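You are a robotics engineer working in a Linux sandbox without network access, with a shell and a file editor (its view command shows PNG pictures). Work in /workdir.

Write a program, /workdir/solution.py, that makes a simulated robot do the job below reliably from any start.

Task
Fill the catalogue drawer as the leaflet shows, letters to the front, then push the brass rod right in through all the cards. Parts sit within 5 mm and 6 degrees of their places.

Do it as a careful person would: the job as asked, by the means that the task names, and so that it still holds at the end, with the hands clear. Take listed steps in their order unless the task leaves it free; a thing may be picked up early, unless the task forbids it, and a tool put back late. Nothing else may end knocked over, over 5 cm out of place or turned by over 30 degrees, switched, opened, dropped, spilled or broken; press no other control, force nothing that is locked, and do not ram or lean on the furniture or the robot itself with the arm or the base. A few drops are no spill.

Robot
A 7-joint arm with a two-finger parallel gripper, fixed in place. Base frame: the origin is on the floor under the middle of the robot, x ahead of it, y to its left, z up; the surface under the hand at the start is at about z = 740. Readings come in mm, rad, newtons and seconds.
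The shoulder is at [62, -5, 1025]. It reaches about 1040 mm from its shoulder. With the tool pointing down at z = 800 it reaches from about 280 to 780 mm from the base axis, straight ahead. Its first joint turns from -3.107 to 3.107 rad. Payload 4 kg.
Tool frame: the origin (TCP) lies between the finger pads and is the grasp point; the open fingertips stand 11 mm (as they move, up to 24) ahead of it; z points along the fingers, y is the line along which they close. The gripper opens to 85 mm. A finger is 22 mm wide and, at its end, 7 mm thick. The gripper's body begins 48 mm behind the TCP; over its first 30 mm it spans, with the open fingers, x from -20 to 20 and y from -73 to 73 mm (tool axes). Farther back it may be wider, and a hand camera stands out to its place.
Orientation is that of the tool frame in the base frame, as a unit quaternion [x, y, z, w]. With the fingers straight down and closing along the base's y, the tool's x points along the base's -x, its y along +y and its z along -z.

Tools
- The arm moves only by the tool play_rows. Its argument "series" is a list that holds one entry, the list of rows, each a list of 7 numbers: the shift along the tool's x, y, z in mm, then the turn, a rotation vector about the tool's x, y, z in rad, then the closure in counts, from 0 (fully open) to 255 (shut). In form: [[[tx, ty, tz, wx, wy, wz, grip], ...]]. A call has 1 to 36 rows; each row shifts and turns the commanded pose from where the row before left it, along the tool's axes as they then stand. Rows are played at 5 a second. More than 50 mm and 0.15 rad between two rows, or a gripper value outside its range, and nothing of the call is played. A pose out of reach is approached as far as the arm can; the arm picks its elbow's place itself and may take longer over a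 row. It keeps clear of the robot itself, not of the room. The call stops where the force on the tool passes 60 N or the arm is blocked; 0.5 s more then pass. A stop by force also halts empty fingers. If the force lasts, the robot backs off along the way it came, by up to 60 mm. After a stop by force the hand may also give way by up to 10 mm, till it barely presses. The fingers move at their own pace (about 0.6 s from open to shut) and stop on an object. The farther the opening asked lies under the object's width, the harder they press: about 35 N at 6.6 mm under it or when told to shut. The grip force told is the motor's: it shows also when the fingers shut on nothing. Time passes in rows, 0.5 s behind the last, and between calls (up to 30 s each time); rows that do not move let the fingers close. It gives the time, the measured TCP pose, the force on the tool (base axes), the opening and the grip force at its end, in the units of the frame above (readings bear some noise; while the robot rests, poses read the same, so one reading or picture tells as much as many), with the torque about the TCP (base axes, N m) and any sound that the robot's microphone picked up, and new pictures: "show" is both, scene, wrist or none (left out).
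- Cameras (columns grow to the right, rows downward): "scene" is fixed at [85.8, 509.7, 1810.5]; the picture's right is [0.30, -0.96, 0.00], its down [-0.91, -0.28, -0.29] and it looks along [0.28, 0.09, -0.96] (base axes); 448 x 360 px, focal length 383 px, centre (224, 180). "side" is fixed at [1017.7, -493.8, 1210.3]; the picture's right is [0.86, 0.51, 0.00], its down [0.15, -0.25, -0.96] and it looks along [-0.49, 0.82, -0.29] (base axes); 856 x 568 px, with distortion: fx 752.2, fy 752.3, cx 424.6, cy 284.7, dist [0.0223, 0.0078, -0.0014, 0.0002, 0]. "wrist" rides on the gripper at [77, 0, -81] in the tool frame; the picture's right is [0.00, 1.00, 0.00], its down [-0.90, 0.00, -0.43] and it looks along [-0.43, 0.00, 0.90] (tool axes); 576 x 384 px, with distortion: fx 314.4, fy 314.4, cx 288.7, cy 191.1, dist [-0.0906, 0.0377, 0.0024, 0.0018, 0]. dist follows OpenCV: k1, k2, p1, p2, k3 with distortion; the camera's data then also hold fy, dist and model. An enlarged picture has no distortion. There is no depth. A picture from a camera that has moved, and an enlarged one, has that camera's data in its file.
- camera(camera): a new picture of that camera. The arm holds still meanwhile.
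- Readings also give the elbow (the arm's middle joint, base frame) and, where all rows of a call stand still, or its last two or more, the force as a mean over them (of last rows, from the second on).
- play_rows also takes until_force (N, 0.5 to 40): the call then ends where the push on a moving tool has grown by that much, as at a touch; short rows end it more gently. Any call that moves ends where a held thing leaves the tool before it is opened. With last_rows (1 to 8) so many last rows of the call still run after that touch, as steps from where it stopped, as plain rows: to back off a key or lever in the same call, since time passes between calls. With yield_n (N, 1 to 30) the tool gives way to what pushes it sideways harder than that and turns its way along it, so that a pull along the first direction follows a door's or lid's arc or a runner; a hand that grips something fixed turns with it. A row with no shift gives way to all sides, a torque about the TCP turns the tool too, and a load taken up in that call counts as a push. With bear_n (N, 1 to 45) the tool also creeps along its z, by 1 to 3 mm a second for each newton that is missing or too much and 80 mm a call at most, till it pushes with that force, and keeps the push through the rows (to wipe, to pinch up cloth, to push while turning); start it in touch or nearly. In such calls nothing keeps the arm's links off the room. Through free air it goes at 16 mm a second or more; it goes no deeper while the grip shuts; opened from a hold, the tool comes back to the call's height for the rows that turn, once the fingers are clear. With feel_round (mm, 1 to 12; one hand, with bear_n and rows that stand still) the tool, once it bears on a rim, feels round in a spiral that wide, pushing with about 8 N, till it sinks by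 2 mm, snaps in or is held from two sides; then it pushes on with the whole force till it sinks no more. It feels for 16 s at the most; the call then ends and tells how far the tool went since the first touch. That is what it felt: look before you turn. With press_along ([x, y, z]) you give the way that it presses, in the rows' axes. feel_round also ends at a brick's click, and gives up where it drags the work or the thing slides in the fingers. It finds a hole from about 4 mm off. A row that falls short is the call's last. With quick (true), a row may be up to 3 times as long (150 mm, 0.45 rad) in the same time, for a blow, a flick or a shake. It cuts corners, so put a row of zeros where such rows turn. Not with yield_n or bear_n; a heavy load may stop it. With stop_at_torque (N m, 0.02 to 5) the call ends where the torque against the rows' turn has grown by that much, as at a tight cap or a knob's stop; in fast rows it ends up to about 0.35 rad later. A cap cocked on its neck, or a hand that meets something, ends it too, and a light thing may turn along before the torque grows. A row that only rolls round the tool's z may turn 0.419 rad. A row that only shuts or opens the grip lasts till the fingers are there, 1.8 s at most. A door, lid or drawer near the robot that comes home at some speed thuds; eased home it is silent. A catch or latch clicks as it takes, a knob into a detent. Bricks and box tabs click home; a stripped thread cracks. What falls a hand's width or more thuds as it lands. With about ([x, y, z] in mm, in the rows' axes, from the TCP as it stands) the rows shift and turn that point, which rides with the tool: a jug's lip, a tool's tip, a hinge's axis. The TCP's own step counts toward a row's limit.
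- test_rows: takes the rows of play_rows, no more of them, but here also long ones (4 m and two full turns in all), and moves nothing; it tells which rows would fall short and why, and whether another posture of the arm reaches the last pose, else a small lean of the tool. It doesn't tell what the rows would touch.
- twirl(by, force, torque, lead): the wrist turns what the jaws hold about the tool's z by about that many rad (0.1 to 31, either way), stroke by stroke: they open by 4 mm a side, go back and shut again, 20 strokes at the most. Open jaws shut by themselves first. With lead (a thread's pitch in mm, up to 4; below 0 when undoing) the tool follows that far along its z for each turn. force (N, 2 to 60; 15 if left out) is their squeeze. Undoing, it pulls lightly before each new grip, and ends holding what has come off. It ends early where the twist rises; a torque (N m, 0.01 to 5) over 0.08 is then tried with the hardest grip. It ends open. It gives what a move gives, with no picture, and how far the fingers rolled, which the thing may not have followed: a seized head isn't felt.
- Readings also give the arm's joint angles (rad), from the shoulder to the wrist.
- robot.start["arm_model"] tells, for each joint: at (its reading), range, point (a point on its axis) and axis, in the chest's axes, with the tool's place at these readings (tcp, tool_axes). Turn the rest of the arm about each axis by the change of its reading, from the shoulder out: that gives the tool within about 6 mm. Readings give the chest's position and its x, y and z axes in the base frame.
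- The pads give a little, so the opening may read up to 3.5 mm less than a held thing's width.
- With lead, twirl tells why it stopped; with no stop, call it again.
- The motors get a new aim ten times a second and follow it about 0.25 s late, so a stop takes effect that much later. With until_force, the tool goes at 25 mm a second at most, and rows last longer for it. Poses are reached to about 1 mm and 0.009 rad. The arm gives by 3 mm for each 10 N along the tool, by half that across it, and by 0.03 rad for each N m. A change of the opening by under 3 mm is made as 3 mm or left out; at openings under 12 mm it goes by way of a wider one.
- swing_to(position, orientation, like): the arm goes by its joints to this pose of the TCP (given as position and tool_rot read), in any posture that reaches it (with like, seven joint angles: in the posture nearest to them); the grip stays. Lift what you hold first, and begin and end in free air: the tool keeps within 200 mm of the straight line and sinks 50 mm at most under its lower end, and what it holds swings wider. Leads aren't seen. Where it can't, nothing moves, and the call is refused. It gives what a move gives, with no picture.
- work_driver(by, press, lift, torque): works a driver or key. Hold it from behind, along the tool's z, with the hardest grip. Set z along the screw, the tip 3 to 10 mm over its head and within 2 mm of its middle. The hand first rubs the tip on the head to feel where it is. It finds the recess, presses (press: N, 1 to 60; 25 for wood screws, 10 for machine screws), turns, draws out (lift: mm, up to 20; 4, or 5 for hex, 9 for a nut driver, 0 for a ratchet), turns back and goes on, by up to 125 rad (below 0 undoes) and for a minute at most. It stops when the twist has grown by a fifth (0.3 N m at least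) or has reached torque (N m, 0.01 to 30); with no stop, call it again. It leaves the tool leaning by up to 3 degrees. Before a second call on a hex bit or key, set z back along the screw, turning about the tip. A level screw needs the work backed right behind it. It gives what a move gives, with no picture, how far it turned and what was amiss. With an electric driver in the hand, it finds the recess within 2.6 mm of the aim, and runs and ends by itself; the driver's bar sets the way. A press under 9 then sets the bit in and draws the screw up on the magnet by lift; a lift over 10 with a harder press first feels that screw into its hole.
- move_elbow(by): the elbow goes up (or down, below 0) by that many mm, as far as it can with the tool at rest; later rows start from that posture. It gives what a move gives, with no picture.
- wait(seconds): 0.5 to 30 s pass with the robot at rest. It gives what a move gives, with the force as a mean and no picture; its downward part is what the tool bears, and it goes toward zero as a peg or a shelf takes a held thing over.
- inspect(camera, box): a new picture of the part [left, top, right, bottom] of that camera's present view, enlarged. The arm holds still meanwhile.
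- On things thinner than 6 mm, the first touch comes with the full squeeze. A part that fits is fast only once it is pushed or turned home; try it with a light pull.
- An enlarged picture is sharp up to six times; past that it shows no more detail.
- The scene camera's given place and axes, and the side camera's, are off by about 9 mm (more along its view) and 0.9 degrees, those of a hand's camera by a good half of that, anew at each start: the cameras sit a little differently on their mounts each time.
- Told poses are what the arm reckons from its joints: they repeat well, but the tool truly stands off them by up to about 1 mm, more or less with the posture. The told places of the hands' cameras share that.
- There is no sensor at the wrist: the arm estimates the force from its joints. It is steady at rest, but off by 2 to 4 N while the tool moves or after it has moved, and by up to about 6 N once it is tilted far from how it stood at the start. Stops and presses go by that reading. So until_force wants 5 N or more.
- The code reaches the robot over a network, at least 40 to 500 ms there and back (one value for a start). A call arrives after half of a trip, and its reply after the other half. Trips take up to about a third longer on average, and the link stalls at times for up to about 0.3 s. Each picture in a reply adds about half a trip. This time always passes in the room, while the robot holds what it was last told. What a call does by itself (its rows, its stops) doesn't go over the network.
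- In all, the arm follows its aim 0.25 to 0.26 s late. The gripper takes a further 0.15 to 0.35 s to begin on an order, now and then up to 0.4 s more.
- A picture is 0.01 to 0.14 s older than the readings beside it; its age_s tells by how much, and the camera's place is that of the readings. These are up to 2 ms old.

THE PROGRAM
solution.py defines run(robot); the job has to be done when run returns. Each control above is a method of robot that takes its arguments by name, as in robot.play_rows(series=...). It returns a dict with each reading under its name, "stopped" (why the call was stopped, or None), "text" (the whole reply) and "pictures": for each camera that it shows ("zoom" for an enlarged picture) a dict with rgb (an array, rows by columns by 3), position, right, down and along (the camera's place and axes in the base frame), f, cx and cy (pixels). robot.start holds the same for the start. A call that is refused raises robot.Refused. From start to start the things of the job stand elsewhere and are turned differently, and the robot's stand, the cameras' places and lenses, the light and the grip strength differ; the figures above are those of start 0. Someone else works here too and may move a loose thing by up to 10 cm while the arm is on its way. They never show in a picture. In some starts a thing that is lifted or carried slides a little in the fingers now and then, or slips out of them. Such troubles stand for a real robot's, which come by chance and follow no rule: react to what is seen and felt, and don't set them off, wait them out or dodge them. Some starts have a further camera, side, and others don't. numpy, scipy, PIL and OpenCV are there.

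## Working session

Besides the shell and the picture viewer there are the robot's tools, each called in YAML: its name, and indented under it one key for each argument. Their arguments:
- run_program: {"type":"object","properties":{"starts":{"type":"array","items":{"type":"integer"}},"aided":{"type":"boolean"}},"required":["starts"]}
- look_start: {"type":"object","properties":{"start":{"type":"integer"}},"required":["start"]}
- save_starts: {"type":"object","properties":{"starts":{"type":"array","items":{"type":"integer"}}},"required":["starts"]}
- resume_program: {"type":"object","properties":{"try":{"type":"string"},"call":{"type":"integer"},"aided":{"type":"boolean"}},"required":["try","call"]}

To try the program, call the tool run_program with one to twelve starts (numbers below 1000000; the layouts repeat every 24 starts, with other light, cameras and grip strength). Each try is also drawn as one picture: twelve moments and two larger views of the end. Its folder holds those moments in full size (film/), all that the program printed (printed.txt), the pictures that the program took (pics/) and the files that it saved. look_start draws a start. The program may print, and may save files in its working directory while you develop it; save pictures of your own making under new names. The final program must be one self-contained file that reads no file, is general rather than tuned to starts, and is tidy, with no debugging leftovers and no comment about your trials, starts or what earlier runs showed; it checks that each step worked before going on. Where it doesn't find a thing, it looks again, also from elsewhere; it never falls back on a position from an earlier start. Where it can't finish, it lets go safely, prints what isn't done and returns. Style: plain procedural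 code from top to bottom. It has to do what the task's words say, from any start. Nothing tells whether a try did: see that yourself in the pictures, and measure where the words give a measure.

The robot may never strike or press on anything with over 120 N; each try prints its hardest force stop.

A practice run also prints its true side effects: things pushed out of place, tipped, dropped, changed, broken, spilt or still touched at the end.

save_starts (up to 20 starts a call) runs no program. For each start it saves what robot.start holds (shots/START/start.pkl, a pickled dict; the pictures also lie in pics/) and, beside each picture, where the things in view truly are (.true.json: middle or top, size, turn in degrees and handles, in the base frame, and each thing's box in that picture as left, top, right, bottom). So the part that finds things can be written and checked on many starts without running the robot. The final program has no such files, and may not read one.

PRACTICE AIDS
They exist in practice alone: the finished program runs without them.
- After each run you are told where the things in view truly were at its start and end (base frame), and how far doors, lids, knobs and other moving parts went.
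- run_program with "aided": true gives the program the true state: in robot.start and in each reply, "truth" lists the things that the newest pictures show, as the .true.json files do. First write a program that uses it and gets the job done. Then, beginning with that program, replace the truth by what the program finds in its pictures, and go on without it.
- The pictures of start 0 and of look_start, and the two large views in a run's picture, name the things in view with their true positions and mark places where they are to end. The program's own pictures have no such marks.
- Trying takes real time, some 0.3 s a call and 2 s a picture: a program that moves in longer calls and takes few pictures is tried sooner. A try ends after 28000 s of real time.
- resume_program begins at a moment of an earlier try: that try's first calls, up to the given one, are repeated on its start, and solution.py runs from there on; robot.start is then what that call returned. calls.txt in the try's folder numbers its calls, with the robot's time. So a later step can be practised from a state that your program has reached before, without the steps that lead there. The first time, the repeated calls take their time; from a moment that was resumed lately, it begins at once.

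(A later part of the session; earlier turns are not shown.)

```bash
cd /workdir; cat src/35_search.py
```

```text
# ---------------------------------------------------------------- finding things

def edge_field(image, faint=0.04):
    """Each pixel's edge as a complex number: twice its direction as the angle, its clearness (0 to 1) as the size."""
    logs = np.log(image + 14)
    grey = logs.mean(2)
    tensor, power = 0, 0
    for layer in (0.55 * grey, logs[..., 0] - logs[..., 1], logs[..., 2] - logs[..., 1]):
        slope = cv2.Sobel(layer, cv2.CV_32F, 1, 0) / 8 + 1j * cv2.Sobel(layer, cv2.CV_32F, 0, 1) / 8
        tensor, power = tensor + slope ** 2, power + np.abs(slope) ** 2
    return (tensor / (power + faint ** 2)).astype(np.complex64)


def shift_search(pictures, name, scene, reach=21.0, swing=6.0):
    """Slide and turn a resting thing to where its edges meet the pictures' best."""
    R, p = scene[name]
    shifts = np.arange(-reach, reach + 0.1, 1.5)
    shifts = np.stack(np.meshgrid(shifts, shifts, [0.0]), -1).reshape(-1, 3)
    angles = np.arange(-swing, swing + 0.1, 1.5)
    score = np.zeros((len(angles), len(shifts)))
    for picture in pictures:
        origin = eye(picture)[1]
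        points, ways, _ = outline(name, (R, p), origin)
        shown = np.flatnonzero(visible(picture, points, scene))[::2]
        if len(shown) < 4:
            continue
        points, ways = points[shown], ways[shown]
        scale = picture["f"] / np.linalg.norm(p - origin)
        shrink = min(1.0, 1.1 / scale)
        field = edge_field(cv2.resize(picture["image"], None, fx=shrink, fy=shrink, interpolation=cv2.INTER_AREA))
        field = np.pad(field, 1)
        for index, angle in enumerate(angles):
            turned = at((turn("z", angle), p), points - p)
            along = project(picture, turned + ways @ turn("z", angle).T) - project(picture, turned)
            along = along[:, 0] + 1j * along[:, 1]
            pixels = ((project(picture, turned + shifts[:, None]) + 0.5) * shrink + 1).astype(int)
            found = field[np.clip(pixels[..., 1], 0, field.shape[0] - 1), np.clip(pixels[..., 0], 0, field.shape[1] - 1)]
            score[index] -= (found * np.conj(along / np.abs(along)) ** 2).real.sum(1)
    index, best = np.unravel_index(score.argmax(), score.shape)
    if score.max() > 0:
        scene[name] = turn("z", angles[index]) @ R, p + shifts[best]



def tints(colours):
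    logs = np.log(colours + 4.0)
    return logs - logs[..., 1:2] * [1, 0, 1]


def brassiness(colours):
    """Near 0 for the table, cork and wood, and up to 0.7 for brass."""
    red, _, blue = np.moveaxis(tints(colours), -1, 0)
    return np.clip(np.minimum(-blue - 1.3 * red, 0.8 * (red - blue - 0.4)), 0, 0.7)


def knob_contrast(picture, scene, slides):
    """By how much the knob is more like brass than what lies round it, with the rod slid along by these amounts.

    None if the knob is hidden.
    """
    sight = local(scene["rod"], eye(picture)[1]) + ROD_HALF * BACK
    end = -ROD_HALF - 7 * abs(sight[1]) / np.hypot(sight[0], sight[2])
    along, across = np.linspace(end + 0.5, ROD_KNOB, 12), np.arange(-6, 7, 2)
    parts = (lattice(across, along, [0]), lattice([-12], along, [0]), lattice([12], along, [0]),
             lattice(across, end - np.arange(0.5, 6), [0]))
    if not visible(picture, at(scene["rod"], parts[0]), without("rod", scene)).all():
        return None
    parts = [project(picture, at(scene["rod"], part + np.outer(slides, BACK)[:, None])) for part in parts]
    knob, left, right, beyond = (brassiness(colours_at(picture, part)).mean(1) for part in parts)
    return knob - 0.6 * np.maximum(left, right) - 0.4 * beyond


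def slide_to_knob(pictures, scene, slides):
    """Slide the rod along its length to where its knob shows best."""
    contrasts = [knob_contrast(picture, scene, slides) for picture in pictures]
    contrasts = [contrast for contrast in contrasts if contrast is not None]
    if contrasts:
        scene["rod"] = shifted(scene["rod"], y=slides[np.argmax(sum(contrasts))])


def colour_error(pictures, name, scene):
    """How ill the thing's colours suit the pictures: about 1 where they do, and 12 at worst."""
    errors = []
    if name == "rod":
        contrasts = [knob_contrast(picture, scene, [0]) for picture in pictures]
        errors = [1 + 11 * np.clip(1 - contrast[0] / 0.3, 0, 1) ** 2 for contrast in contrasts if contrast is not None]
    for picture in pictures:
        rows, slacks = [], []
        for points, normal, tint, slack in SHAPES[name]["patches"]:
            points, normal = at(scene[name], points), scene[name][0] @ normal
            sight = eye(picture)[1] - points[0]
            if sight @ normal < 0.17 * np.linalg.norm(sight):
                continue
            shown = visible(picture, points + 0.3 * normal, scene)
            if shown.mean() >= 0.5:
                seen = np.median(colours_at(picture, project(picture, points[shown])[None])[0], axis=0)
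                shade = 1 - normal[2]
                rows.append(tints(seen) - tint - shade * np.array([0.08, -0.55, -0.08]))
                slacks.append(slack * (1 + 0.7 * shade))
        if len(rows) > 1:
            rows, slacks = np.array(rows), np.array(slacks)
            rows[:, 1] -= np.median(rows[slacks < 1.5 * slacks.min(), 1])
            shadow = np.interp(eye(picture)[1][2] - TABLE, [230, 300], [1, 0.1 if name in PACKS else 0.6])
            spread = np.array([0.1, 0.16, 0.11]) + shadow * np.array([0.06, 0.45, 0.07])
            errors += list(np.minimum(((rows / np.outer(slacks, spread)) ** 2).sum(1), 12))
    return np.mean(errors) if errors else 12.0


def pack_like(pictures, pose, scene):
    """Which pack's colours suit the pictures best in this pose."""
    return min(PACKS, key=lambda name: colour_error(pictures, name, {**scene, name: pose}))


def lies(name, fallen):
    """The ways in which a thing may rest: its axes, and its origin's height over the table or a board."""
    if name == "drawer":
        return [(np.eye(3), 0.0)]
    if name == "rod":
        return [(np.eye(3), 16.0), (turn("x", -ROD_SAG), 5.2)][:1 + fallen]
    half = (FOLLOWER_THICK if name == "follower" else PACK_THICK) / 2
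    ways = [(np.eye(3), 0.0), (turn("x", -90), half), (turn("x", 90), half),
            (turn("y", -90), HALF_WIDE), (turn("y", 90), HALF_WIDE)]
    return ways if fallen else ways[:2 if name == "follower" else 1]


def top_view(picture, corner, size, height, scene):
    """The picture laid flat on a level plane, CELL mm a pixel, and the part of it that the scene leaves open."""
    cells = np.stack([*np.meshgrid(*(corner[k] + CELL * np.arange(size) for k in (0, 1))),
                      np.full((size, size), height)], -1)
    scale = picture["f"] / (eye(picture)[1][2] - TABLE)
    soft = {"image": cv2.GaussianBlur(picture["image"], (0, 0), 0.3 * CELL * scale)}
    sparse = cells[1::3, 1::3]
    shown = visible(picture, sparse.reshape(-1, 3), scene).reshape(sparse.shape[:2]).astype(np.uint8)
    shown = cv2.resize(cv2.erode(shown, None), (size, size), interpolation=cv2.INTER_NEAREST)
    return colours_at(soft, project(picture, cells)), shown > 0


def top_lines(name, pose):
    """A thing's level lines as seen from above: their points, and 1 along x or -1 along y."""
    points, ways, numbers = outline(name, pose, 5000 * UP, 12)
    upper = ~behind(5000 * UP, points, pose, SHAPES[name]["boxes"]) & (points[:, 2] > 0.28 * points[:, 2].max())
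    lines = [points[upper & (numbers == number)] for number in set(numbers[upper])]
    return [(line, 1 if np.ptp(line[:, 0]) > np.ptp(line[:, 1]) else -1) for line in lines
            if np.ptp(line[:, :2], axis=0).max() > 10]


def proposals(picture, name, lie, scene, count=14):
    """Poses in which the thing's upper edges, seen from above, lie on edges of the picture."""
    R, lift = lie
    lines = top_lines(name, (R, lift * UP))
    levels = [12 * round(line[0][:, 2].mean() / 12) for line in lines]
    view, camera = eye(picture)
    reach = min(560.0, 1.2 * (camera[2] - TABLE))
    corner, size, pad = (camera + view[:, 2] * (camera[2] - TABLE))[:2] - reach, int(2 * reach / CELL), int(160 / CELL)
    fields, knobs = {}, np.zeros((size + 2 * pad,) * 2, np.float32)
    if name == "rod":
        image, shown = top_view(picture, corner, size, TABLE + 6 + lift, scene)
        knobs = np.pad(brassiness(image) * shown, pad)
        knobs = 25 * (cv2.GaussianBlur(knobs, (0, 0), 1.5) - cv2.GaussianBlur(knobs, (0, 0), 5))
    for level in set(levels):
        image, shown = top_view(picture, corner, size, TABLE + 6 + level, scene)
        field = (edge_field(image, 0.025) * shown).view(np.float32).reshape(size, size, 2)
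        fields[level] = np.pad(cv2.GaussianBlur(field, (0, 0), 0.7), ((pad, pad), (pad, pad), (0, 0)))
    best, best_yaw = np.zeros((size, size), np.float32), np.zeros((size, size))
    for yaw in range(0, 360 if name in ("drawer", "rod") else 180, 2 if name == "rod" else 3):
        double = np.radians(2 * yaw)
        along = {level: field @ np.float32([-np.cos(double), -np.sin(double)]) for level, field in fields.items()}
        x, y, _ = np.round((ROD_KNOB - 11) / CELL * turn("z", yaw)[:, 1]).astype(int) + pad
        score = knobs[y:y + size, x:x + size].copy()
        for (points, way), level in zip(lines, levels):
            offsets = np.round(points @ turn("z", yaw).T / CELL).astype(int) + pad
            total = sum(along[level][y:y + size, x:x + size] for x, y, _ in offsets)
            score += np.sqrt(np.maximum(way * total, 0))
        best_yaw[score > best] = yaw
        best = np.maximum(best, score)
    middle = R @ np.mean(np.reshape(SHAPES[name]["boxes"][0], (3, 2)), axis=1) * [1, 1, 0]
    found = []
    for _ in range(count):
        row, column = np.unravel_index(best.argmax(), best.shape)
        about = turn("z", best_yaw[row, column])
        place = np.r_[corner + CELL * np.array([column, row]), TABLE + 6 + lift]
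        found.append((about @ R, place))
        if name not in ("drawer", "rod"):
            found.append((turn("z", 180) @ about @ R, place + 2 * about @ middle))
        cv2.circle(best, (int(column), int(row)), int(18 / CELL), 0, -1)
    return found


def merit(pictures, name, scene, play, reaches, strict=0.07):
    """Fit the thing to the pictures and rate the result: over 0.4 for the real thing. Strict weighs the colours."""
    share, count = fit(pictures, scene, {name: play}, reaches)[name]
    if name == "rod":
        slide_to_knob(pictures, scene, np.arange(-15, 15.1, 0.5))
    arm['dbg'] = share, count, r1(colour_error(pictures, name, scene))  #dbg
    return share * count / (count + 12) - strict * colour_error(pictures, name, scene)


def glimpses(pictures, name, scene, fallen=False):
    """Poses that single pictures suggest, as (merit, pose, lift, picture), the likeliest first."""
    found = []
    for picture in pictures:
        for index, lie in enumerate(lies(name, fallen)):
            kind = ("red" if name in PACKS else name), index
            if kind not in picture:
                picture[kind] = proposals(picture, kind[0], lie, scene)
            for pose in picture[kind]:
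                trial = {**scene, name: pose}
                if name == "rod":
                    slide_to_knob([picture], trial, np.arange(-15, 15.1))
                if on_table(pose[1]) and colour_error([picture], name, trial) < 7:
                    worth = merit([picture], name, trial, LEVEL, (4, 3, 2, 1.5, 1))
                    found.append((worth, trial[name], lie[1], picture))
    return sorted(found, key=lambda item: -item[0])


def along_sight(picture, pose, height):
    """The pose, moved along the camera's line of sight to this height."""
    sight = pose[1] - eye(picture)[1]
    return pose[0], pose[1] + sight * (height - pose[1][2]) / sight[2]


def settled(name, picture, pose, lift):
    """The poses, along the camera's line of sight, in which the glimpsed thing would rest on something."""
    grounds = (TABLE,) if name == "drawer" else (BOARD,) if name == "rod" and lift > 10 else (TABLE, BOARD)
    if "drawer" in things and (np.abs(local(things["drawer"], pose[1])[:2]) < [40, 90]).all() and name != "rod":
        grounds = TABLE + FLOOR, TABLE + RIM
    return [along_sight(picture, pose, ground + lift) for ground in grounds]


def candidates(pictures, name, scene, fallen=False):
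    """Poses that all the pictures bear out, as (merit, pose), the likeliest first."""
    found, seen = [], []
    for _, pose, lift, picture in glimpses(pictures, name, scene, fallen):
        if len(seen) == 8 or any(same_place(pose, other) for other in seen):
            continue
        seen.append(pose)
        results = []
        for start in settled(name, picture, pose, lift):
            trial = {**scene, name: start}
            results.append((merit(pictures, name, trial, RESTING, (4, 3, 2, 1.5, 1)), trial[name]))
        found.append(max(results, key=lambda item: item[0]))
    return sorted(found, key=lambda item: -item[0])


def new_edges(picture, scene):
    """The picture's edge field without the edges of the known things, with an empty border."""
    known = np.zeros(picture["image"].shape[:2], np.uint8)
    for name, pose in scene.items():
        points = outline(name, pose, eye(picture)[1], 1.0)[0]
        columns, rows = np.round(project(picture, points[visible(picture, points, scene)])).astype(int).T
        known[rows, columns] = 1
    return np.pad(edge_field(picture["image"]) * (cv2.dilate(known, None) == 0), 1)


def support(picture, starts, ends):
    """For many lines in space: how well the picture's new edges follow each, from 0 to 1."""
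    first, last, field = project(picture, starts), project(picture, ends), picture["field"]
    pixels = (first + np.multiply.outer(np.linspace(0.1, 0.9, 7), last - first) + 1.5).astype(int)
    found = field[np.clip(pixels[..., 1], 0, field.shape[0] - 1), np.clip(pixels[..., 0], 0, field.shape[1] - 1)]
    way = np.angle((last - first) @ [1, 1j])
    return np.maximum(-(found.mean(0) * np.exp(-2j * way)).real, 0)


def space_lines(pictures, scene, lowest):
    """Straight edges in space that all the pictures bear out and that belong to nothing known, the best first."""
    heights, found = TABLE + lattice(range(0, 190, 3), range(0, 190, 3)), []
    for picture in pictures:
        R, origin = eye(picture)
        for ends in cv2.createLineSegmentDetector().detect(np.uint8(picture["image"].mean(2)))[0].reshape(-1, 2, 2):
            if np.linalg.norm(ends[1] - ends[0]) < 20:
                continue
            rays = np.column_stack([(ends - picture["centre"]) / picture["f"], [1, 1]]) @ R.T
            lines = origin + rays * ((heights - origin[2]) / rays[:, 2])[..., None]
            scores = sum(np.sqrt(support(other, lines[:, 0], lines[:, 1])) for other in pictures)
            line = lines[scores.argmax()]
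            middle = line.mean(0)
            known = any((np.abs(local(pose, middle) - np.mean(box, 1)) < np.ptp(box, 1) / 2 + 3).all()
                        for name, pose in scene.items() for box in np.reshape(SHAPES[name]["boxes"], (-1, 3, 2)))
            if not known and middle[2] > lowest and table["relief"][cell_of(middle)] < TABLE + 45:
                found.append((scores.max() ** 4 * np.linalg.norm(line[1] - line[0]) ** 0.5, line))
    return [line for _, line in sorted(found, key=lambda item: -item[0])]


def axes_along(line):
    """Axes with y along the line and x level."""
    way = line[1] - line[0]
    return turn("z", bearing(way) - 90) @ turn("x", bearing([np.hypot(*way[:2]), way[2]]))


def box_on(pictures, line, size):
    """Of the boxes of this size that have the line on an edge, the one that suits the pictures best.

    Returns its score, its axes and its middle.
    """
    frames = axes_along(line) @ Rotation.from_rotvec(np.outer(np.radians(np.arange(0, 360, 5)), BACK)).as_matrix()
    edges = np.array(box_edges(np.outer(size, [-0.5, 0.5]).ravel()))
    middles, weights = edges.mean(1), np.linalg.norm(edges[:, 1] - edges[:, 0], axis=1) ** 0.5
    best = 0, None, None
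    for order in permutations(range(3)):
        spans, R = size[list(order)], frames[:, :, np.argsort(order)]
        R = R * np.linalg.det(R[0])
        for slide in np.arange(2, np.linalg.norm(line[1] - line[0]) - spans[1] - 6, -4):
            centres = line[0] + frames @ (spans / 2 + slide * BACK)
            ends = centres[:, None, None] + np.einsum("nij,ekj->neki", R, edges)
            scores = 0
            for picture in pictures:
                sight = np.einsum("ni,nij->nj", eye(picture)[1] - centres, R)
                facing = (middles * sight[:, None] > middles ** 2).any(2)
                scores += (support(picture, ends[:, :, 0], ends[:, :, 1]) * facing) @ weights
            scores *= ends[..., 2].min((1, 2)) > TABLE - 5
            if scores.max() > best[0]:
                best = scores.max(), R[scores.argmax()], centres[scores.argmax()]
    return best


def tumbled(pictures, name, scene):
    """Poses, however tilted, that all the pictures bear out, as (merit, pose), the likeliest first."""
    pictures, starts, found = [{**picture, "field": new_edges(picture, scene)} for picture in pictures], [], []
    if name == "rod":
        for line in space_lines(pictures, scene, TABLE)[:60]:
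            for ends in (line, line[::-1]):
                trial = {**scene, name: (axes_along(ends), line.mean(0))}
                slide_to_knob(pictures, trial, np.arange(-110, 90))
                starts.append(trial[name])
    else:
        size = np.ptp(np.reshape(SHAPES[name]["boxes"][0], (3, 2)), 1)
        boxes = [box_on(pictures, line, size) for line in space_lines(pictures, scene, TABLE + 18)[:50]]
        for score, R, centre in sorted(boxes, key=lambda box: -box[0])[:14]:
            starts += [shifted((R * signs, centre), z=-size[2] / 2)
                       for signs in ([1, 1, 1], [1, -1, -1], [-1, 1, -1], [-1, -1, 1]) if score]
    for start in starts:
        trial = {**scene, name: start}
        if start[0][2, 2] > -0.45 and colour_error(pictures, name, trial) < 8:
            worth = merit(pictures, name, trial, LOOSE, (4, 3, 2, 1.5, 1, 1))
            R, p = trial[name]
            found.append((worth, (axes_along([p, p + R[:, 1]]) if name == "rod" else R, p)))
    return sorted(found, key=lambda item: -item[0])
```

```bash
cd /workdir; ls runs/033_start83 | head -20; tail -40 runs/033_start83/log.txt | cut -c1-200; echo; tail -30 runs/033_start84/log.txt | cut -c1-200; cat dev/sab.py; cat dev/show.py; cat dev/r1.py; cat mkr
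```

```text
calls.txt
film
film.png
log.txt
ov001_red_hover.png
ov002_red_in.png
ov003_red_in.png
ov004_yellow_hover.png
ov005_yellow_in.png
ov006_yellow_in.png
ov007_green_hover.png
ov008_green_in.png
ov009_green_in.png
ov010_blue_hover.png
ov011_blue_in.png
ov012_blue_in.png
ov013_pink_hover.png
ov014_pink_in.png
ov015_pink_in.png
ov016_grey_hover.png
[92]   there drawer [0.83, 0.83] (0.88, 198, 12.0) ([-2.3, -4.1, -0.0], [-0.0, -0.0, 0.1])
[97]   wide rod False [(0.53, [646.0, 288.0, 768.0]), (0.2, [632.0, 296.0, 768.0]), (0.17, [576.0, 121.0, 768.0])]
[100]   near rod 0.68 ([647.0, 286.0, 768.0], -36.0)
[100]   near best rod 0.68 ([647.0, 286.0, 768.0], [-0.0, -0.0, 1.0])
[101]   there rod [0.63, 0.64] (0.74, 73, 1.0) ([-0.4, -0.0, 0.0], [0.0, 0.0, 0.1])
[102]   there rod [0.75, 0.75] (0.87, 77, 12.0) ([-0.1, -3.6, -0.0], [0.0, -0.0, -0.2])
[102]   took rod 4.7 ([-0.3, 0.1, 0.1], [0.0, 0.1, -0.2])
[102] ODD SABOTAGE rod [558.0, 348.0, 910.0] width 0.0 from drawer [240.0, -80.0, 170.0]
[102]    move short sabotage ([79.3, 240.1, 26.1], [1.4, 0.0, -8.0]) [1.0, 0.4, -1.9] [0.59, 0.7, 0.01, 1.31, -0.07, 0.97, 0.34]
[102] ODD rod laid down False
[105]   near rod 0.11 ([586.0, 336.0, 768.0], -33.0)
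[105]   near best rod 0.57 ([589.0, 334.0, 757.0], [-0.0, -0.03, 1.0])
[106]   there rod [0.58, 0.5] (0.6, 59, 1.0) ([-0.4, -1.0, -0.0], [0.0, 0.0, -0.5])
[107]   there rod [0.74, 0.74] (0.85, 83, 1.0) ([-0.4, 1.0, -0.1], [0.0, -0.0, 0.3])
[107]    move short stopped in row 9: the force on the tool changed by as much as was asked; the commanded pose now lies on the row's line, as far along as the tool got ([-0.4, -0.1, -17.0], [0.1, -0.
[107]   NOT taken rod 25.5
[110]   near rod 0.09 ([586.0, 336.0, 768.0], -34.0)
[110]   near best rod 0.61 ([589.0, 334.0, 757.0], [-0.0, -0.03, 1.0])
[111]   there rod [0.56, 0.49] (0.59, 58, 1.0) ([-0.5, 0.3, -0.1], [0.0, -0.0, 0.1])
[112]   there rod [0.72, 0.68] (0.79, 77, 1.0) ([-0.4, -1.5, -0.1], [-0.0, -0.0, 0.3])
[112]    move short stopped in row 9: the force on the tool changed by as much as was asked; the commanded pose now lies on the row's line, as far along as the tool got ([-0.6, -0.1, -16.6], [0.2, -0.
[112]   NOT taken rod 26.5
[115]   near rod 0.1 ([586.0, 337.0, 768.0], -34.0)
[115]   near best rod 0.57 ([589.0, 334.0, 757.0], [0.0, -0.03, 1.0])
[116]   there rod [0.5, 0.49] (0.59, 58, 1.0) ([-0.6, -0.2, -0.1], [0.0, -0.0, 0.1])
[117]   there rod [0.68, 0.68] (0.79, 77, 1.0) ([-0.2, 0.1, -0.1], [0.0, -0.0, 0.3])
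[117]    move short stopped in row 9: the force on the tool changed by as much as was asked; the commanded pose now lies on the row's line, as far along as the tool got ([-0.8, 0.1, -16.6], [0.2, -0.1
[117]   NOT taken rod 26.5
[120]   near rod 0.15 ([592.0, 332.0, 768.0], -34.0)
[120]   near best rod 0.65 ([589.0, 334.0, 757.0], [0.0, -0.03, 1.0])
[121]   there rod [0.66, 0.61] (0.71, 70, 1.0) ([-1.0, -0.1, -0.1], [0.0, -0.0, 0.5])
[122]   there rod [0.8, 0.8] (0.91, 89, 1.0) ([-0.1, -1.0, -0.0], [-0.0, 0.0, -0.1])
[122]    move short stopped in row 9: the force on the tool changed by as much as was asked; the commanded pose now lies on the row's line, as far along as the tool got ([-0.1, 0.0, -16.7], [0.1, -0.1
[122]   NOT taken rod 26.0
[125]   near rod 0.1 ([586.0, 336.0, 768.0], -34.0)
[125]   near best rod 0.56 ([588.0, 335.0, 758.0], [0.0, -0.06, 1.0])
[126]   there rod [0.65, 0.52] (0.62, 60, 1.0) ([0.3, 2.6, -0.1], [-0.0, -0.0, 0.5])
[127]   there rod [0.75, 0.75] (0.86, 83, 1.0) ([0.3, 0.6, -0.3], [0.0, 0.0, -0.3])
[127]    move short stopped in row 9: the force on the tool changed by as much as was asked; the commanded pose now lies on the row's line, as far along as the tool got ([-0.8, 0.6, -17.1], [0.2, -0.1
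[127]   NOT taken rod 26.0

[99]   near rod 0.38 ([500.0, 315.0, 768.0], -42.0)
[99]   near best rod 0.53 ([503.0, 317.0, 774.0], [0.0, -0.03, 1.0])
[100]   there rod [0.68, 0.68] (0.79, 77, 1.0) ([-0.1, -0.1, -0.1], [0.0, 0.0, -0.2])
[101]   there rod [0.82, 0.82] (0.94, 83, 12.0) ([0.3, -3.8, -0.1], [-0.0, -0.0, 0.1])
[101]    move short stopped in row 9: the force on the tool changed by as much as was asked; the commanded pose now lies on the row's line, as far along as the tool got ([0.2, 0.3, -8.2], [-0.1, -0.3,
[101]   NOT taken rod 25.9
[104]   near rod 0.09 ([498.0, 316.0, 768.0], -42.0)
[104]   near best rod 0.52 ([503.0, 317.0, 774.0], [0.0, -0.03, 1.0])
[105]   there rod [0.66, 0.61] (0.71, 70, 1.0) ([0.1, -0.4, -0.0], [-0.0, 0.0, -0.2])
[106]   there rod [0.78, 0.78] (0.9, 80, 12.0) ([-0.1, -4.0, -0.1], [-0.0, -0.0, 0.2])
[106]    move short stopped in row 9: the force on the tool changed by as much as was asked; the commanded pose now lies on the row's line, as far along as the tool got ([0.1, 0.1, -8.7], [0.0, -0.2, 
[106]   NOT taken rod 26.2
[109]   near rod 0.28 ([501.0, 316.0, 768.0], -41.0)
[109]   near best rod 0.57 ([503.0, 317.0, 774.0], [0.0, -0.03, 1.0])
[110]   there rod [0.63, 0.63] (0.74, 72, 1.0) ([0.2, -0.1, -0.1], [0.0, 0.0, -0.1])
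[111]   there rod [0.75, 0.74] (0.86, 76, 12.0) ([-0.3, -0.1, -0.0], [0.0, 0.0, -0.1])
[111]    move short stopped in row 9: the force on the tool changed by as much as was asked; the commanded pose now lies on the row's line, as far along as the tool got ([1.0, -0.0, -8.0], [0.0, -0.1,
[111]   NOT taken rod 25.5
[114]   near rod 0.12 ([503.0, 311.0, 768.0], -41.0)
[114]   near best rod 0.56 ([503.0, 317.0, 774.0], [0.0, -0.03, 1.0])
[115]   there rod [0.65, 0.65] (0.76, 74, 1.0) ([0.1, -0.0, -0.0], [0.0, 0.0, -0.3])
[116]   there rod [0.82, 0.84] (0.96, 85, 12.0) ([0.1, -4.3, -0.1], [-0.0, -0.0, 0.1])
[116]    move short stopped in row 9: the force on the tool changed by as much as was asked; the commanded pose now lies on the row's line, as far along as the tool got ([0.8, 0.1, -7.7], [0.1, -0.1, 
[116]   NOT taken rod 26.2
[119]   near rod 0.36 ([501.0, 316.0, 768.0], -41.0)
[119]   near best rod 0.57 ([503.0, 317.0, 774.0], [0.0, -0.03, 1.0])
[120]   there rod [0.48, 0.53] (0.63, 61, 1.0) ([0.2, -0.3, -0.1], [0.0, 0.0, -0.2])
[121]   there rod [0.82, 0.83] (0.95, 84, 12.0) ([-0.4, -3.7, -0.1], [-0.0, -0.0, 0.0])
[121]    move short stopped in row 9: the force on the tool changed by as much as was asked; the commanded pose now lies on the row's line, as far along as the tool got ([1.5, 0.4, -7.9], [0.1, -0.0, 
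[121]   NOT taken rod 25.9

# ---- dev only: open the fingers at a random moment of a carry
import random as _rnd
class Sab:
    def __init__(s,robot,plan): s.r=robot; s.plan=plan; s.left=None; s.done=set()
    def __getattr__(s,k): return getattr(s.r,k)
    def play_rows(s,series,**kw):
        rows=series[0]; name=next(iter(held),None)
        if name not in s.plan or name in s.done or arm['grip']<250 or not holding(): return s.r.play_rows(series=series,**kw)
        if s.left is None or s.left[0]!=name: s.left=[name,_rnd.randint(*s.plan[name])]
        if s.left[1]>=len(rows): s.left[1]-=len(rows); return s.r.play_rows(series=series,**kw)
        k=s.left[1]; g=float(max(0,255*(1-(arm['width']+9)/85.3))); rows=[r[:6]+[g if i>=k else r[6]] for i,r in enumerate(rows[:k+3])]
        s.r.play_rows(series=[rows+[[0.]*6+[g]]*3]); rep=s.r.play_rows(series=[[[0.]*6+[255.]]*4]); s.done.add(name)
        log('ODD SABOTAGE',name,r1(rep['position'],0),'width',rep['width'],'from drawer',r1(local(things['drawer'],rep['position']),0) if 'drawer' in things else ''); rep['stopped']='sabotage'; return rep
_run0=run
def run(robot):
    _rnd.seed(int(abs(robot.start['position'][0])*10)+SEED)
    names=_rnd.sample([*PACKS,'follower'],NDROP)
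    _run0(Sab(robot,{**{n:(4,14) for n in names},'rod':(2,RODMAX)}))
SEED=3; NDROP=3; RODMAX=40
exec(open('dev/off.py').read())
ims=[]; k_=float(os.environ.get('K',.6)); cols=int(os.environ.get('C',3))
for a in sys.argv[1:]:
    r,ks=a.split(':')
    for k in ks.split(','):
        p=pickle.load(open(glob.glob(f'runs/{r.replace("/","_start")}/snap{int(k):03d}.pkl')[0],'rb')); p['image']=p['image'].astype(np.float32); restore(p)
        im=drawn(p,{} if os.environ.get('BARE') else {**things,**p['carried']},k_); cv2.putText(im,f"{r[-2:]}:{k} {p['by']} w{p['width']}",(3,12),0,.4,(255,255,255)); ims.append(im)
sheet(ims,cols)
def run(robot):
    load_state(robot,STATE); note(robot.start); arm['grip']=0.0
    todo=[n for n in [*PACKS,'follower'] if n not in stowed]
    try:
        if todo: find(robot,todo[0])
        for name in todo: stow(robot,name)
        thread_rod(robot); print('done')
    except Trouble as t: give_up(robot); print('Stopped',t)
#!/bin/bash
# ./mkr RUN TAG devfile : embeds runs/RUN*/state_TAG.pkl as STATE
cd /workdir
python - <<P
import glob,zlib,base64
b=open(glob.glob('runs/$1*/state_$2.pkl')[0],'rb').read()
open('dev/_state.py','w').write('STATE='+repr(base64.b64encode(zlib.compress(b,9)))+'\n')
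P
./mk dev/dbg.py dev/_state.py $3
```

```bash
cd /workdir; K=.75 C=2 python dev/show.py 033/83:104,106 033/84:98,100; ls runs/033_start83/film
```

```text
00_0s.png
01_51s.png
02_124s.png
03_183s.png
04_260s.png
05_364s.png
06_584s.png
07_801s.png
08_1042s.png
09_1222s.png
10_1432s.png
11_1645s.png
```

View /workdir/pics/a.png

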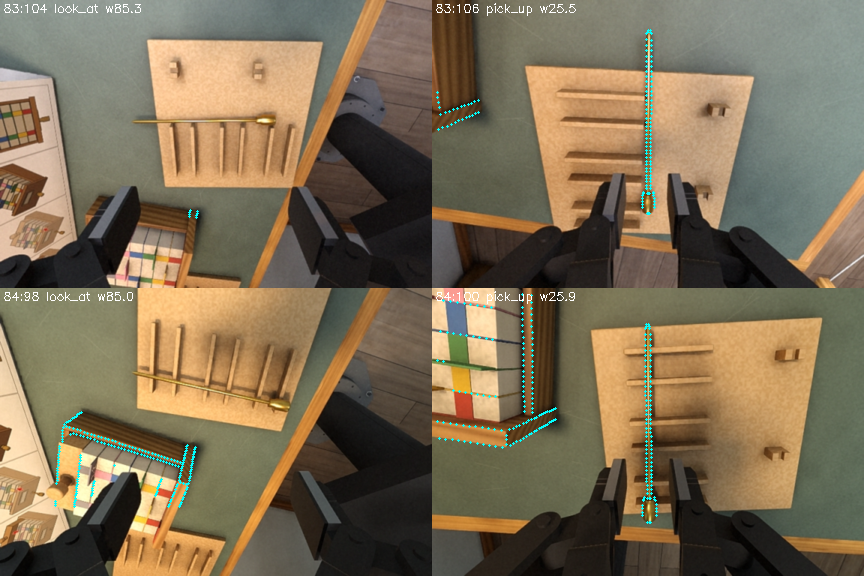

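```bash
cd /workdir; cut -c1-220 runs/033_start86/log.txt | sed -n 10,75p
```

```text
[8] drawer plan 5.4 True [67.5, -16.0, 44.4] [0.0, -0.2, -1.0] lift 10.0
[9]   there drawer [0.77, 0.77] (0.81, 218, 0.5) ([0.2, -1.2, 0.0], [-0.0, 0.0, 0.3])
[10]   there drawer [0.78, 0.78] (0.84, 148, 12.0) ([0.6, -0.6, 0.0], [0.0, 0.0, -0.3])
[10]   took drawer 8.1 ([0.1, 0.2, 0.6], [0.2, 0.0, 0.2])
[11]   there drawer [0.83, 0.83] (0.87, 265, 0.6) ([-0.8, -0.7, -0.0], [0.0, -0.0, 0.1])
[11] drawer margins 18.2 18.2 560.0
[11] STATE red time 143.6
[11]   grip red cost 0.0 0.1 0.1 open 50.0 lean 0.0 rest None
[12]   there red [0.81, 0.81] (0.91, 98, 0.6) ([0.5, 0.9, -0.0], [-0.0, 0.0, 0.4])
[13]   there red [0.79, 0.79] (0.89, 90, 0.2) ([0.1, -0.1, 0.0], [-0.0, 0.0, 0.0])
[13]   took red 21.5 ([0.0, -0.2, 0.1], [-0.1, 0.0, -0.1])
[13] ODD SABOTAGE red [380.0, 422.0, 930.0] width 0.0 from drawer [-0.0, -33.0, 190.0]
[13]    move short sabotage ([0.2, 0.2, -0.0], [-0.1, 0.1, -0.2]) [0.4, 0.0, 0.3] [0.91, 0.61, -0.02, 1.38, 0.01, 1.14, 1.28]
[13] ODD dropped red [380.0, 421.6, 930.2] 170.4
[16]   there drawer [0.77, 0.77] (0.78, 888, 1.6) ([-0.1, 0.3, -0.0], [-0.0, -0.0, 0.0])
[16]   near red 0.02 ([364.0, 407.0, 748.0], 135.0)
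[16]   near best red 0.74 ([369.0, 435.0, 776.0], [-0.38, 0.45, 0.81])
[16] ODD shove red 14.486561031489199 ([297.0, 493.0, 829.0], [0.0, 0.0, -1.0], [69.0, -84.0, 0.0])
[19]   there pink [0.82, 0.82] (0.85, 361, 0.4) ([0.1, 0.5, 0.0], [0.0, -0.0, 0.3])
[19]   there drawer [0.16, 0.27] (0.28, 272, 4.8) ([22.3, -5.8, -0.0], [-0.0, -0.0, 9.1])
[19]   near red 0.13 ([420.0, 345.0, 752.0], 138.0)
[19]   near best red 0.75 ([429.0, 378.0, 776.0], [-0.35, 0.58, 0.74])
[19]   grip red cost 5.8 1.5 1.5 open 50.0 lean 38.0 rest None
[20]   there red [0.7, 0.6] (0.66, 128, 0.4) ([-1.1, -0.4, -0.2], [0.0, -0.0, -0.0])
[21]   there red [0.44, 0.44] (0.56, 46, 3.4) ([0.0, 0.5, -0.4], [0.1, -0.2, -0.3])
[21]   NOT taken red 49.6
[24]   there pink [0.84, 0.84] (0.87, 367, 0.4) ([0.2, -0.2, -0.0], [-0.0, -0.0, -0.1])
[24]   there drawer [0.13, 0.21] (0.22, 238, 8.0) ([30.5, 3.1, -0.0], [-0.0, -0.0, 6.3])
[24]   near red 0.11 ([431.0, 362.0, 740.0], 134.0)
[24]   near best red 0.71 ([444.0, 396.0, 776.0], [-0.35, 0.6, 0.72])
[24]   grip red cost 6.0 1.5 1.5 open 50.0 lean 39.7 rest None
[25]   there red [0.7, 0.7] (0.76, 146, 3.7) ([-0.8, -0.4, -0.0], [-0.0, 0.0, 0.0])
[26]   there red [0.4, 0.41] (0.53, 43, 4.8) ([-0.6, 0.9, -1.1], [0.3, -0.5, -0.6])
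[29]   there pink [0.76, 0.76] (0.79, 353, 0.6) ([-0.0, 0.0, 0.0], [-0.0, -0.0, 0.0])
[29]   there drawer [0.13, 0.3] (0.31, 325, 5.7) ([11.4, 13.5, -0.0], [-0.0, -0.0, 9.4])
[29]   near red -0.09 ([450.0, 389.0, 740.0], 133.0)
[29]   near best red 0.68 ([444.0, 396.0, 776.0], [-0.35, 0.6, 0.72])
[29]   grip red cost 6.0 1.5 1.5 open 50.0 lean 39.6 rest None
[30]   there red [0.71, 0.71] (0.77, 147, 3.7) ([-0.4, -0.7, 0.4], [-0.0, 0.1, 0.1])
[31]   there red [0.43, 0.34] (0.42, 49, 4.2) ([-0.2, 0.9, -0.8], [0.3, -0.6, -0.7])
[34]   there pink [0.77, 0.77] (0.8, 352, 0.5) ([0.0, -0.2, 0.0], [-0.0, -0.0, -0.0])
[34]   there drawer [0.13, 0.31] (0.32, 335, 6.1) ([14.3, 13.8, 0.0], [-0.0, -0.0, 9.6])
[34]   near red 0.07 ([431.0, 362.0, 752.0], 136.0)
[34]   near best red 0.68 ([444.0, 396.0, 777.0], [-0.35, 0.6, 0.72])
[34]   grip red cost 6.0 1.5 1.5 open 50.0 lean 39.6 rest None
[35]   there red [0.74, 0.74] (0.8, 156, 3.6) ([-0.6, -0.7, 0.3], [-0.1, 0.1, 0.1])
[36]   there red [0.41, 0.42] (0.54, 44, 4.8) ([0.2, 0.9, -0.6], [0.5, -0.8, -1.0])
[39]   there pink [0.78, 0.78] (0.81, 356, 0.6) ([-0.0, 0.2, 0.0], [-0.0, -0.0, 0.0])
[39]   there drawer [0.12, 0.29] (0.3, 322, 5.7) ([10.2, 13.4, -0.0], [-0.0, -0.0, 9.3])
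[39]   near red 0.08 ([428.0, 362.0, 740.0], 136.0)
[39]   near best red 0.68 ([444.0, 396.0, 776.0], [-0.35, 0.6, 0.72])
[39]   grip red cost 6.0 1.5 1.5 open 50.0 lean 39.7 rest None
[40]   there red [0.72, 0.72] (0.78, 151, 3.6) ([-0.6, -0.6, 0.2], [-0.1, 0.1, 0.1])
[41]   there red [0.41, 0.41] (0.52, 43, 4.8) ([0.1, 0.8, -0.7], [0.4, -0.6, -0.8])
[44]   there pink [0.78, 0.78] (0.81, 360, 0.6) ([-0.1, 0.1, 0.0], [-0.0, -0.0, -0.0])
[44]   there drawer [0.12, 0.28] (0.29, 309, 5.8) ([9.4, 13.3, 0.0], [-0.0, -0.0, 9.3])
[44]   near red 0.11 ([429.0, 361.0, 740.0], 136.0)
[44]   near best red 0.69 ([444.0, 396.0, 776.0], [-0.35, 0.6, 0.72])
[44]   grip red cost 6.0 1.5 1.5 open 50.0 lean 39.6 rest None
[45]   there red [0.69, 0.7] (0.76, 146, 3.7) ([-0.5, -1.0, 0.6], [-0.0, 0.0, 0.0])
[46]   there red [0.44, 0.29] (0.37, 42, 4.2) ([0.2, 1.1, -0.8], [0.4, -0.7, -0.8])
[49]   there pink [0.77, 0.77] (0.8, 357, 0.6) ([0.1, -0.1, 0.0], [-0.0, -0.0, 0.0])
[49]   there drawer [0.13, 0.3] (0.31, 332, 6.0) ([14.5, 13.9, -0.0], [-0.0, -0.0, 9.5])
[49]   near red 0.09 ([428.0, 362.0, 740.0], 136.0)
[49]   near best red 0.69 ([444.0, 396.0, 776.0], [-0.35, 0.6, 0.72])
[49]   grip red cost 6.0 1.5 1.5 open 50.0 lean 39.6 rest None
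```

```bash
cd /workdir; K=.7 C=3 python dev/show.py 033/86:13,14,15,18,19,20; cut -c1-200 runs/033_start82/log.txt | grep -n -i "pink\|ODD" | tail -60
```

```text
7:[8]  stock pink [(0.7, [478.0, -89.0, 752.0], -87.0), (0.46, [555.0, 332.0, 752.0], -85.0)]
52:[25] ODD SABOTAGE green [600.0, 123.0, 930.0] width 0.0 from drawer [0.0, -8.0, 190.0]
54:[25] ODD dropped green [599.6, 122.8, 930.3] 240.9
87:[40] STATE pink time 381.4
88:[40]   grip pink cost 0.0 0.0 0.0 open 50.0 lean 0.0 rest None
89:[41]   there pink [0.71, 0.71] (0.81, 87, 0.4) ([0.2, 0.1, -0.0], [-0.0, -0.0, 0.1])
90:[42]   there pink [0.73, 0.73] (0.83, 86, 0.5) ([-0.1, 0.2, -0.0], [-0.0, -0.0, 0.1])
91:[42]   took pink 21.6 ([-0.1, -0.3, 0.2], [-0.0, 0.0, 0.0])
92:[42] ODD SABOTAGE pink [549.0, 0.0, 954.0] width 0.0 from drawer [124.0, -51.0, 214.0]
94:[42] ODD dropped pink [548.7, 0.2, 953.9] 403.1
96:[45]   near pink 0 None
97:[45]   near best pink 0.71 ([524.0, -19.0, 774.0], [0.34, -0.94, -0.02])
98:[45]   grip pink cost 2.5 17.7 inf open 85.0 lean 34.9 rest ([480.0, 136.0, 802.0], [-0.3, -1.0, 0.0])
99:[46]   there pink [0.82, 0.82] (0.95, 73, 0.3) ([0.3, 0.1, 0.1], [-0.0, 0.0, 0.0])
100:[47]   there pink [0.82, 0.82] (0.95, 73, 0.2) ([-0.2, -0.1, 0.0], [-0.0, 0.0, 0.0])
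101:[47]   took pink 74.1 ([-0.3, -0.2, -0.6], [-0.2, -0.1, 0.2])
102:[48]   in hand pink 0.38 ([-0.6, 3.1, 0.6], [0.0, 0.1, -3.1])
103:[48]   set down pink [481.0, 97.6, 854.7] 486.5
104:[48]   grip pink cost 2.8 7.8 inf open 50.0 lean 50.0 rest ([741.0, 36.0, 740.0], [0.0, 0.0, 1.0])
105:[49]   there pink [0.78, 0.78] (0.88, 94, 0.2) ([0.0, -3.6, 0.1], [-0.2, 0.0, -0.0])
106:[50]   there pink [0.83, 0.83] (0.96, 76, 12.0) ([0.0, 0.2, -0.2], [0.2, -0.0, 0.0])
107:[50]   took pink 21.6 ([-0.2, -0.2, -0.1], [-0.2, -0.1, -0.1])
109:[50] ODD dropped pink [464.0, 60.8, 968.1] 514.2
111:[53]   near pink 0.68 ([493.0, 162.0, 740.0], 75.0)
112:[53]   near best pink 0.69 ([493.0, 163.0, 740.0], [0.01, 0.0, 1.0])
113:[53] ODD shove pink 15.80245207944612 ([463.0, 71.0, 793.0], [0.2, 0.1, -1.0], [17.0, 62.0, 0.0])
117:[56]   near pink 0.68 ([501.0, 185.0, 740.0], 74.0)
118:[56]   near best pink 0.68 ([501.0, 185.0, 740.0], [0.0, -0.0, 1.0])
119:[56] ODD shove pink 29.037748236177006 ([470.0, 94.0, 793.0], [0.2, 0.1, -1.0], [17.0, 62.0, 0.0])
123:[59]   near pink 0.61 ([503.0, 188.0, 740.0], 74.0)
124:[59]   near best pink 0.61 ([503.0, 189.0, 740.0], [0.01, -0.01, 1.0])
125:[59] ODD shove pink None None
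128:[62]   near pink 0.68 ([503.0, 188.0, 740.0], 74.0)
129:[62]   near best pink 0.68 ([503.0, 188.0, 740.0], [0.0, -0.0, 1.0])
130:[62] ODD shove pink None None
133:[65]   near pink 0.69 ([503.0, 188.0, 740.0], 74.0)
134:[65]   near best pink 0.69 ([503.0, 188.0, 740.0], [0.0, -0.0, 1.0])
135:[65] ODD shove pink None None
138:[68]   near pink 0.7 ([502.0, 188.0, 740.0], 74.0)
139:[68]   near best pink 0.7 ([502.0, 188.0, 740.0], [0.0, -0.0, 1.0])
140:[68] ODD shove pink None None
143:[71]   near pink 0.7 ([503.0, 188.0, 740.0], 74.0)
144:[71]   near best pink 0.7 ([503.0, 188.0, 740.0], [0.0, -0.0, 1.0])
145:[71] ODD shove pink None None
148:[74]   near pink 0.7 ([503.0, 188.0, 740.0], 74.0)
149:[74]   near best pink 0.7 ([503.0, 188.0, 740.0], [0.0, -0.0, 1.0])
150:[74] ODD shove pink None None
153:[77]   near pink 0.69 ([503.0, 188.0, 740.0], 74.0)
154:[77]   near best pink 0.69 ([503.0, 188.0, 740.0], [0.0, -0.0, 1.0])
155:[77] ODD shove pink None None
158:[80]   near pink 0.68 ([503.0, 188.0, 740.0], 74.0)
159:[80]   near best pink 0.68 ([503.0, 188.0, 740.0], [0.0, -0.0, 1.0])
160:[80] ODD shove pink None None
```

View /workdir/pics/a.png

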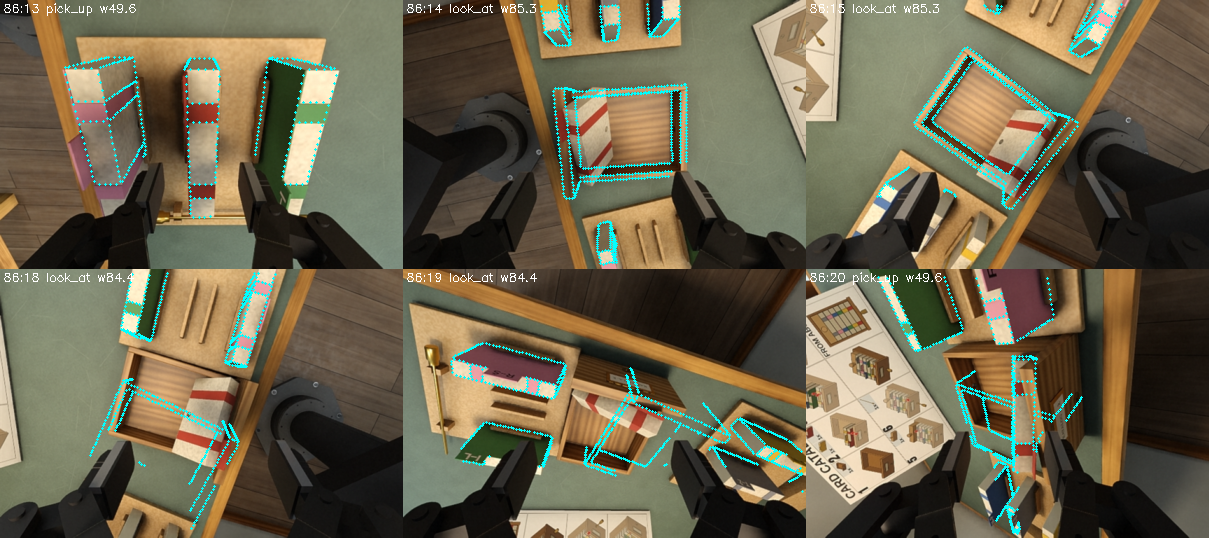

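```bash
cd /workdir; K=.7 C=3 python dev/show.py 033/82:51,52,53,57,58,59
```

```text
(no output)
```

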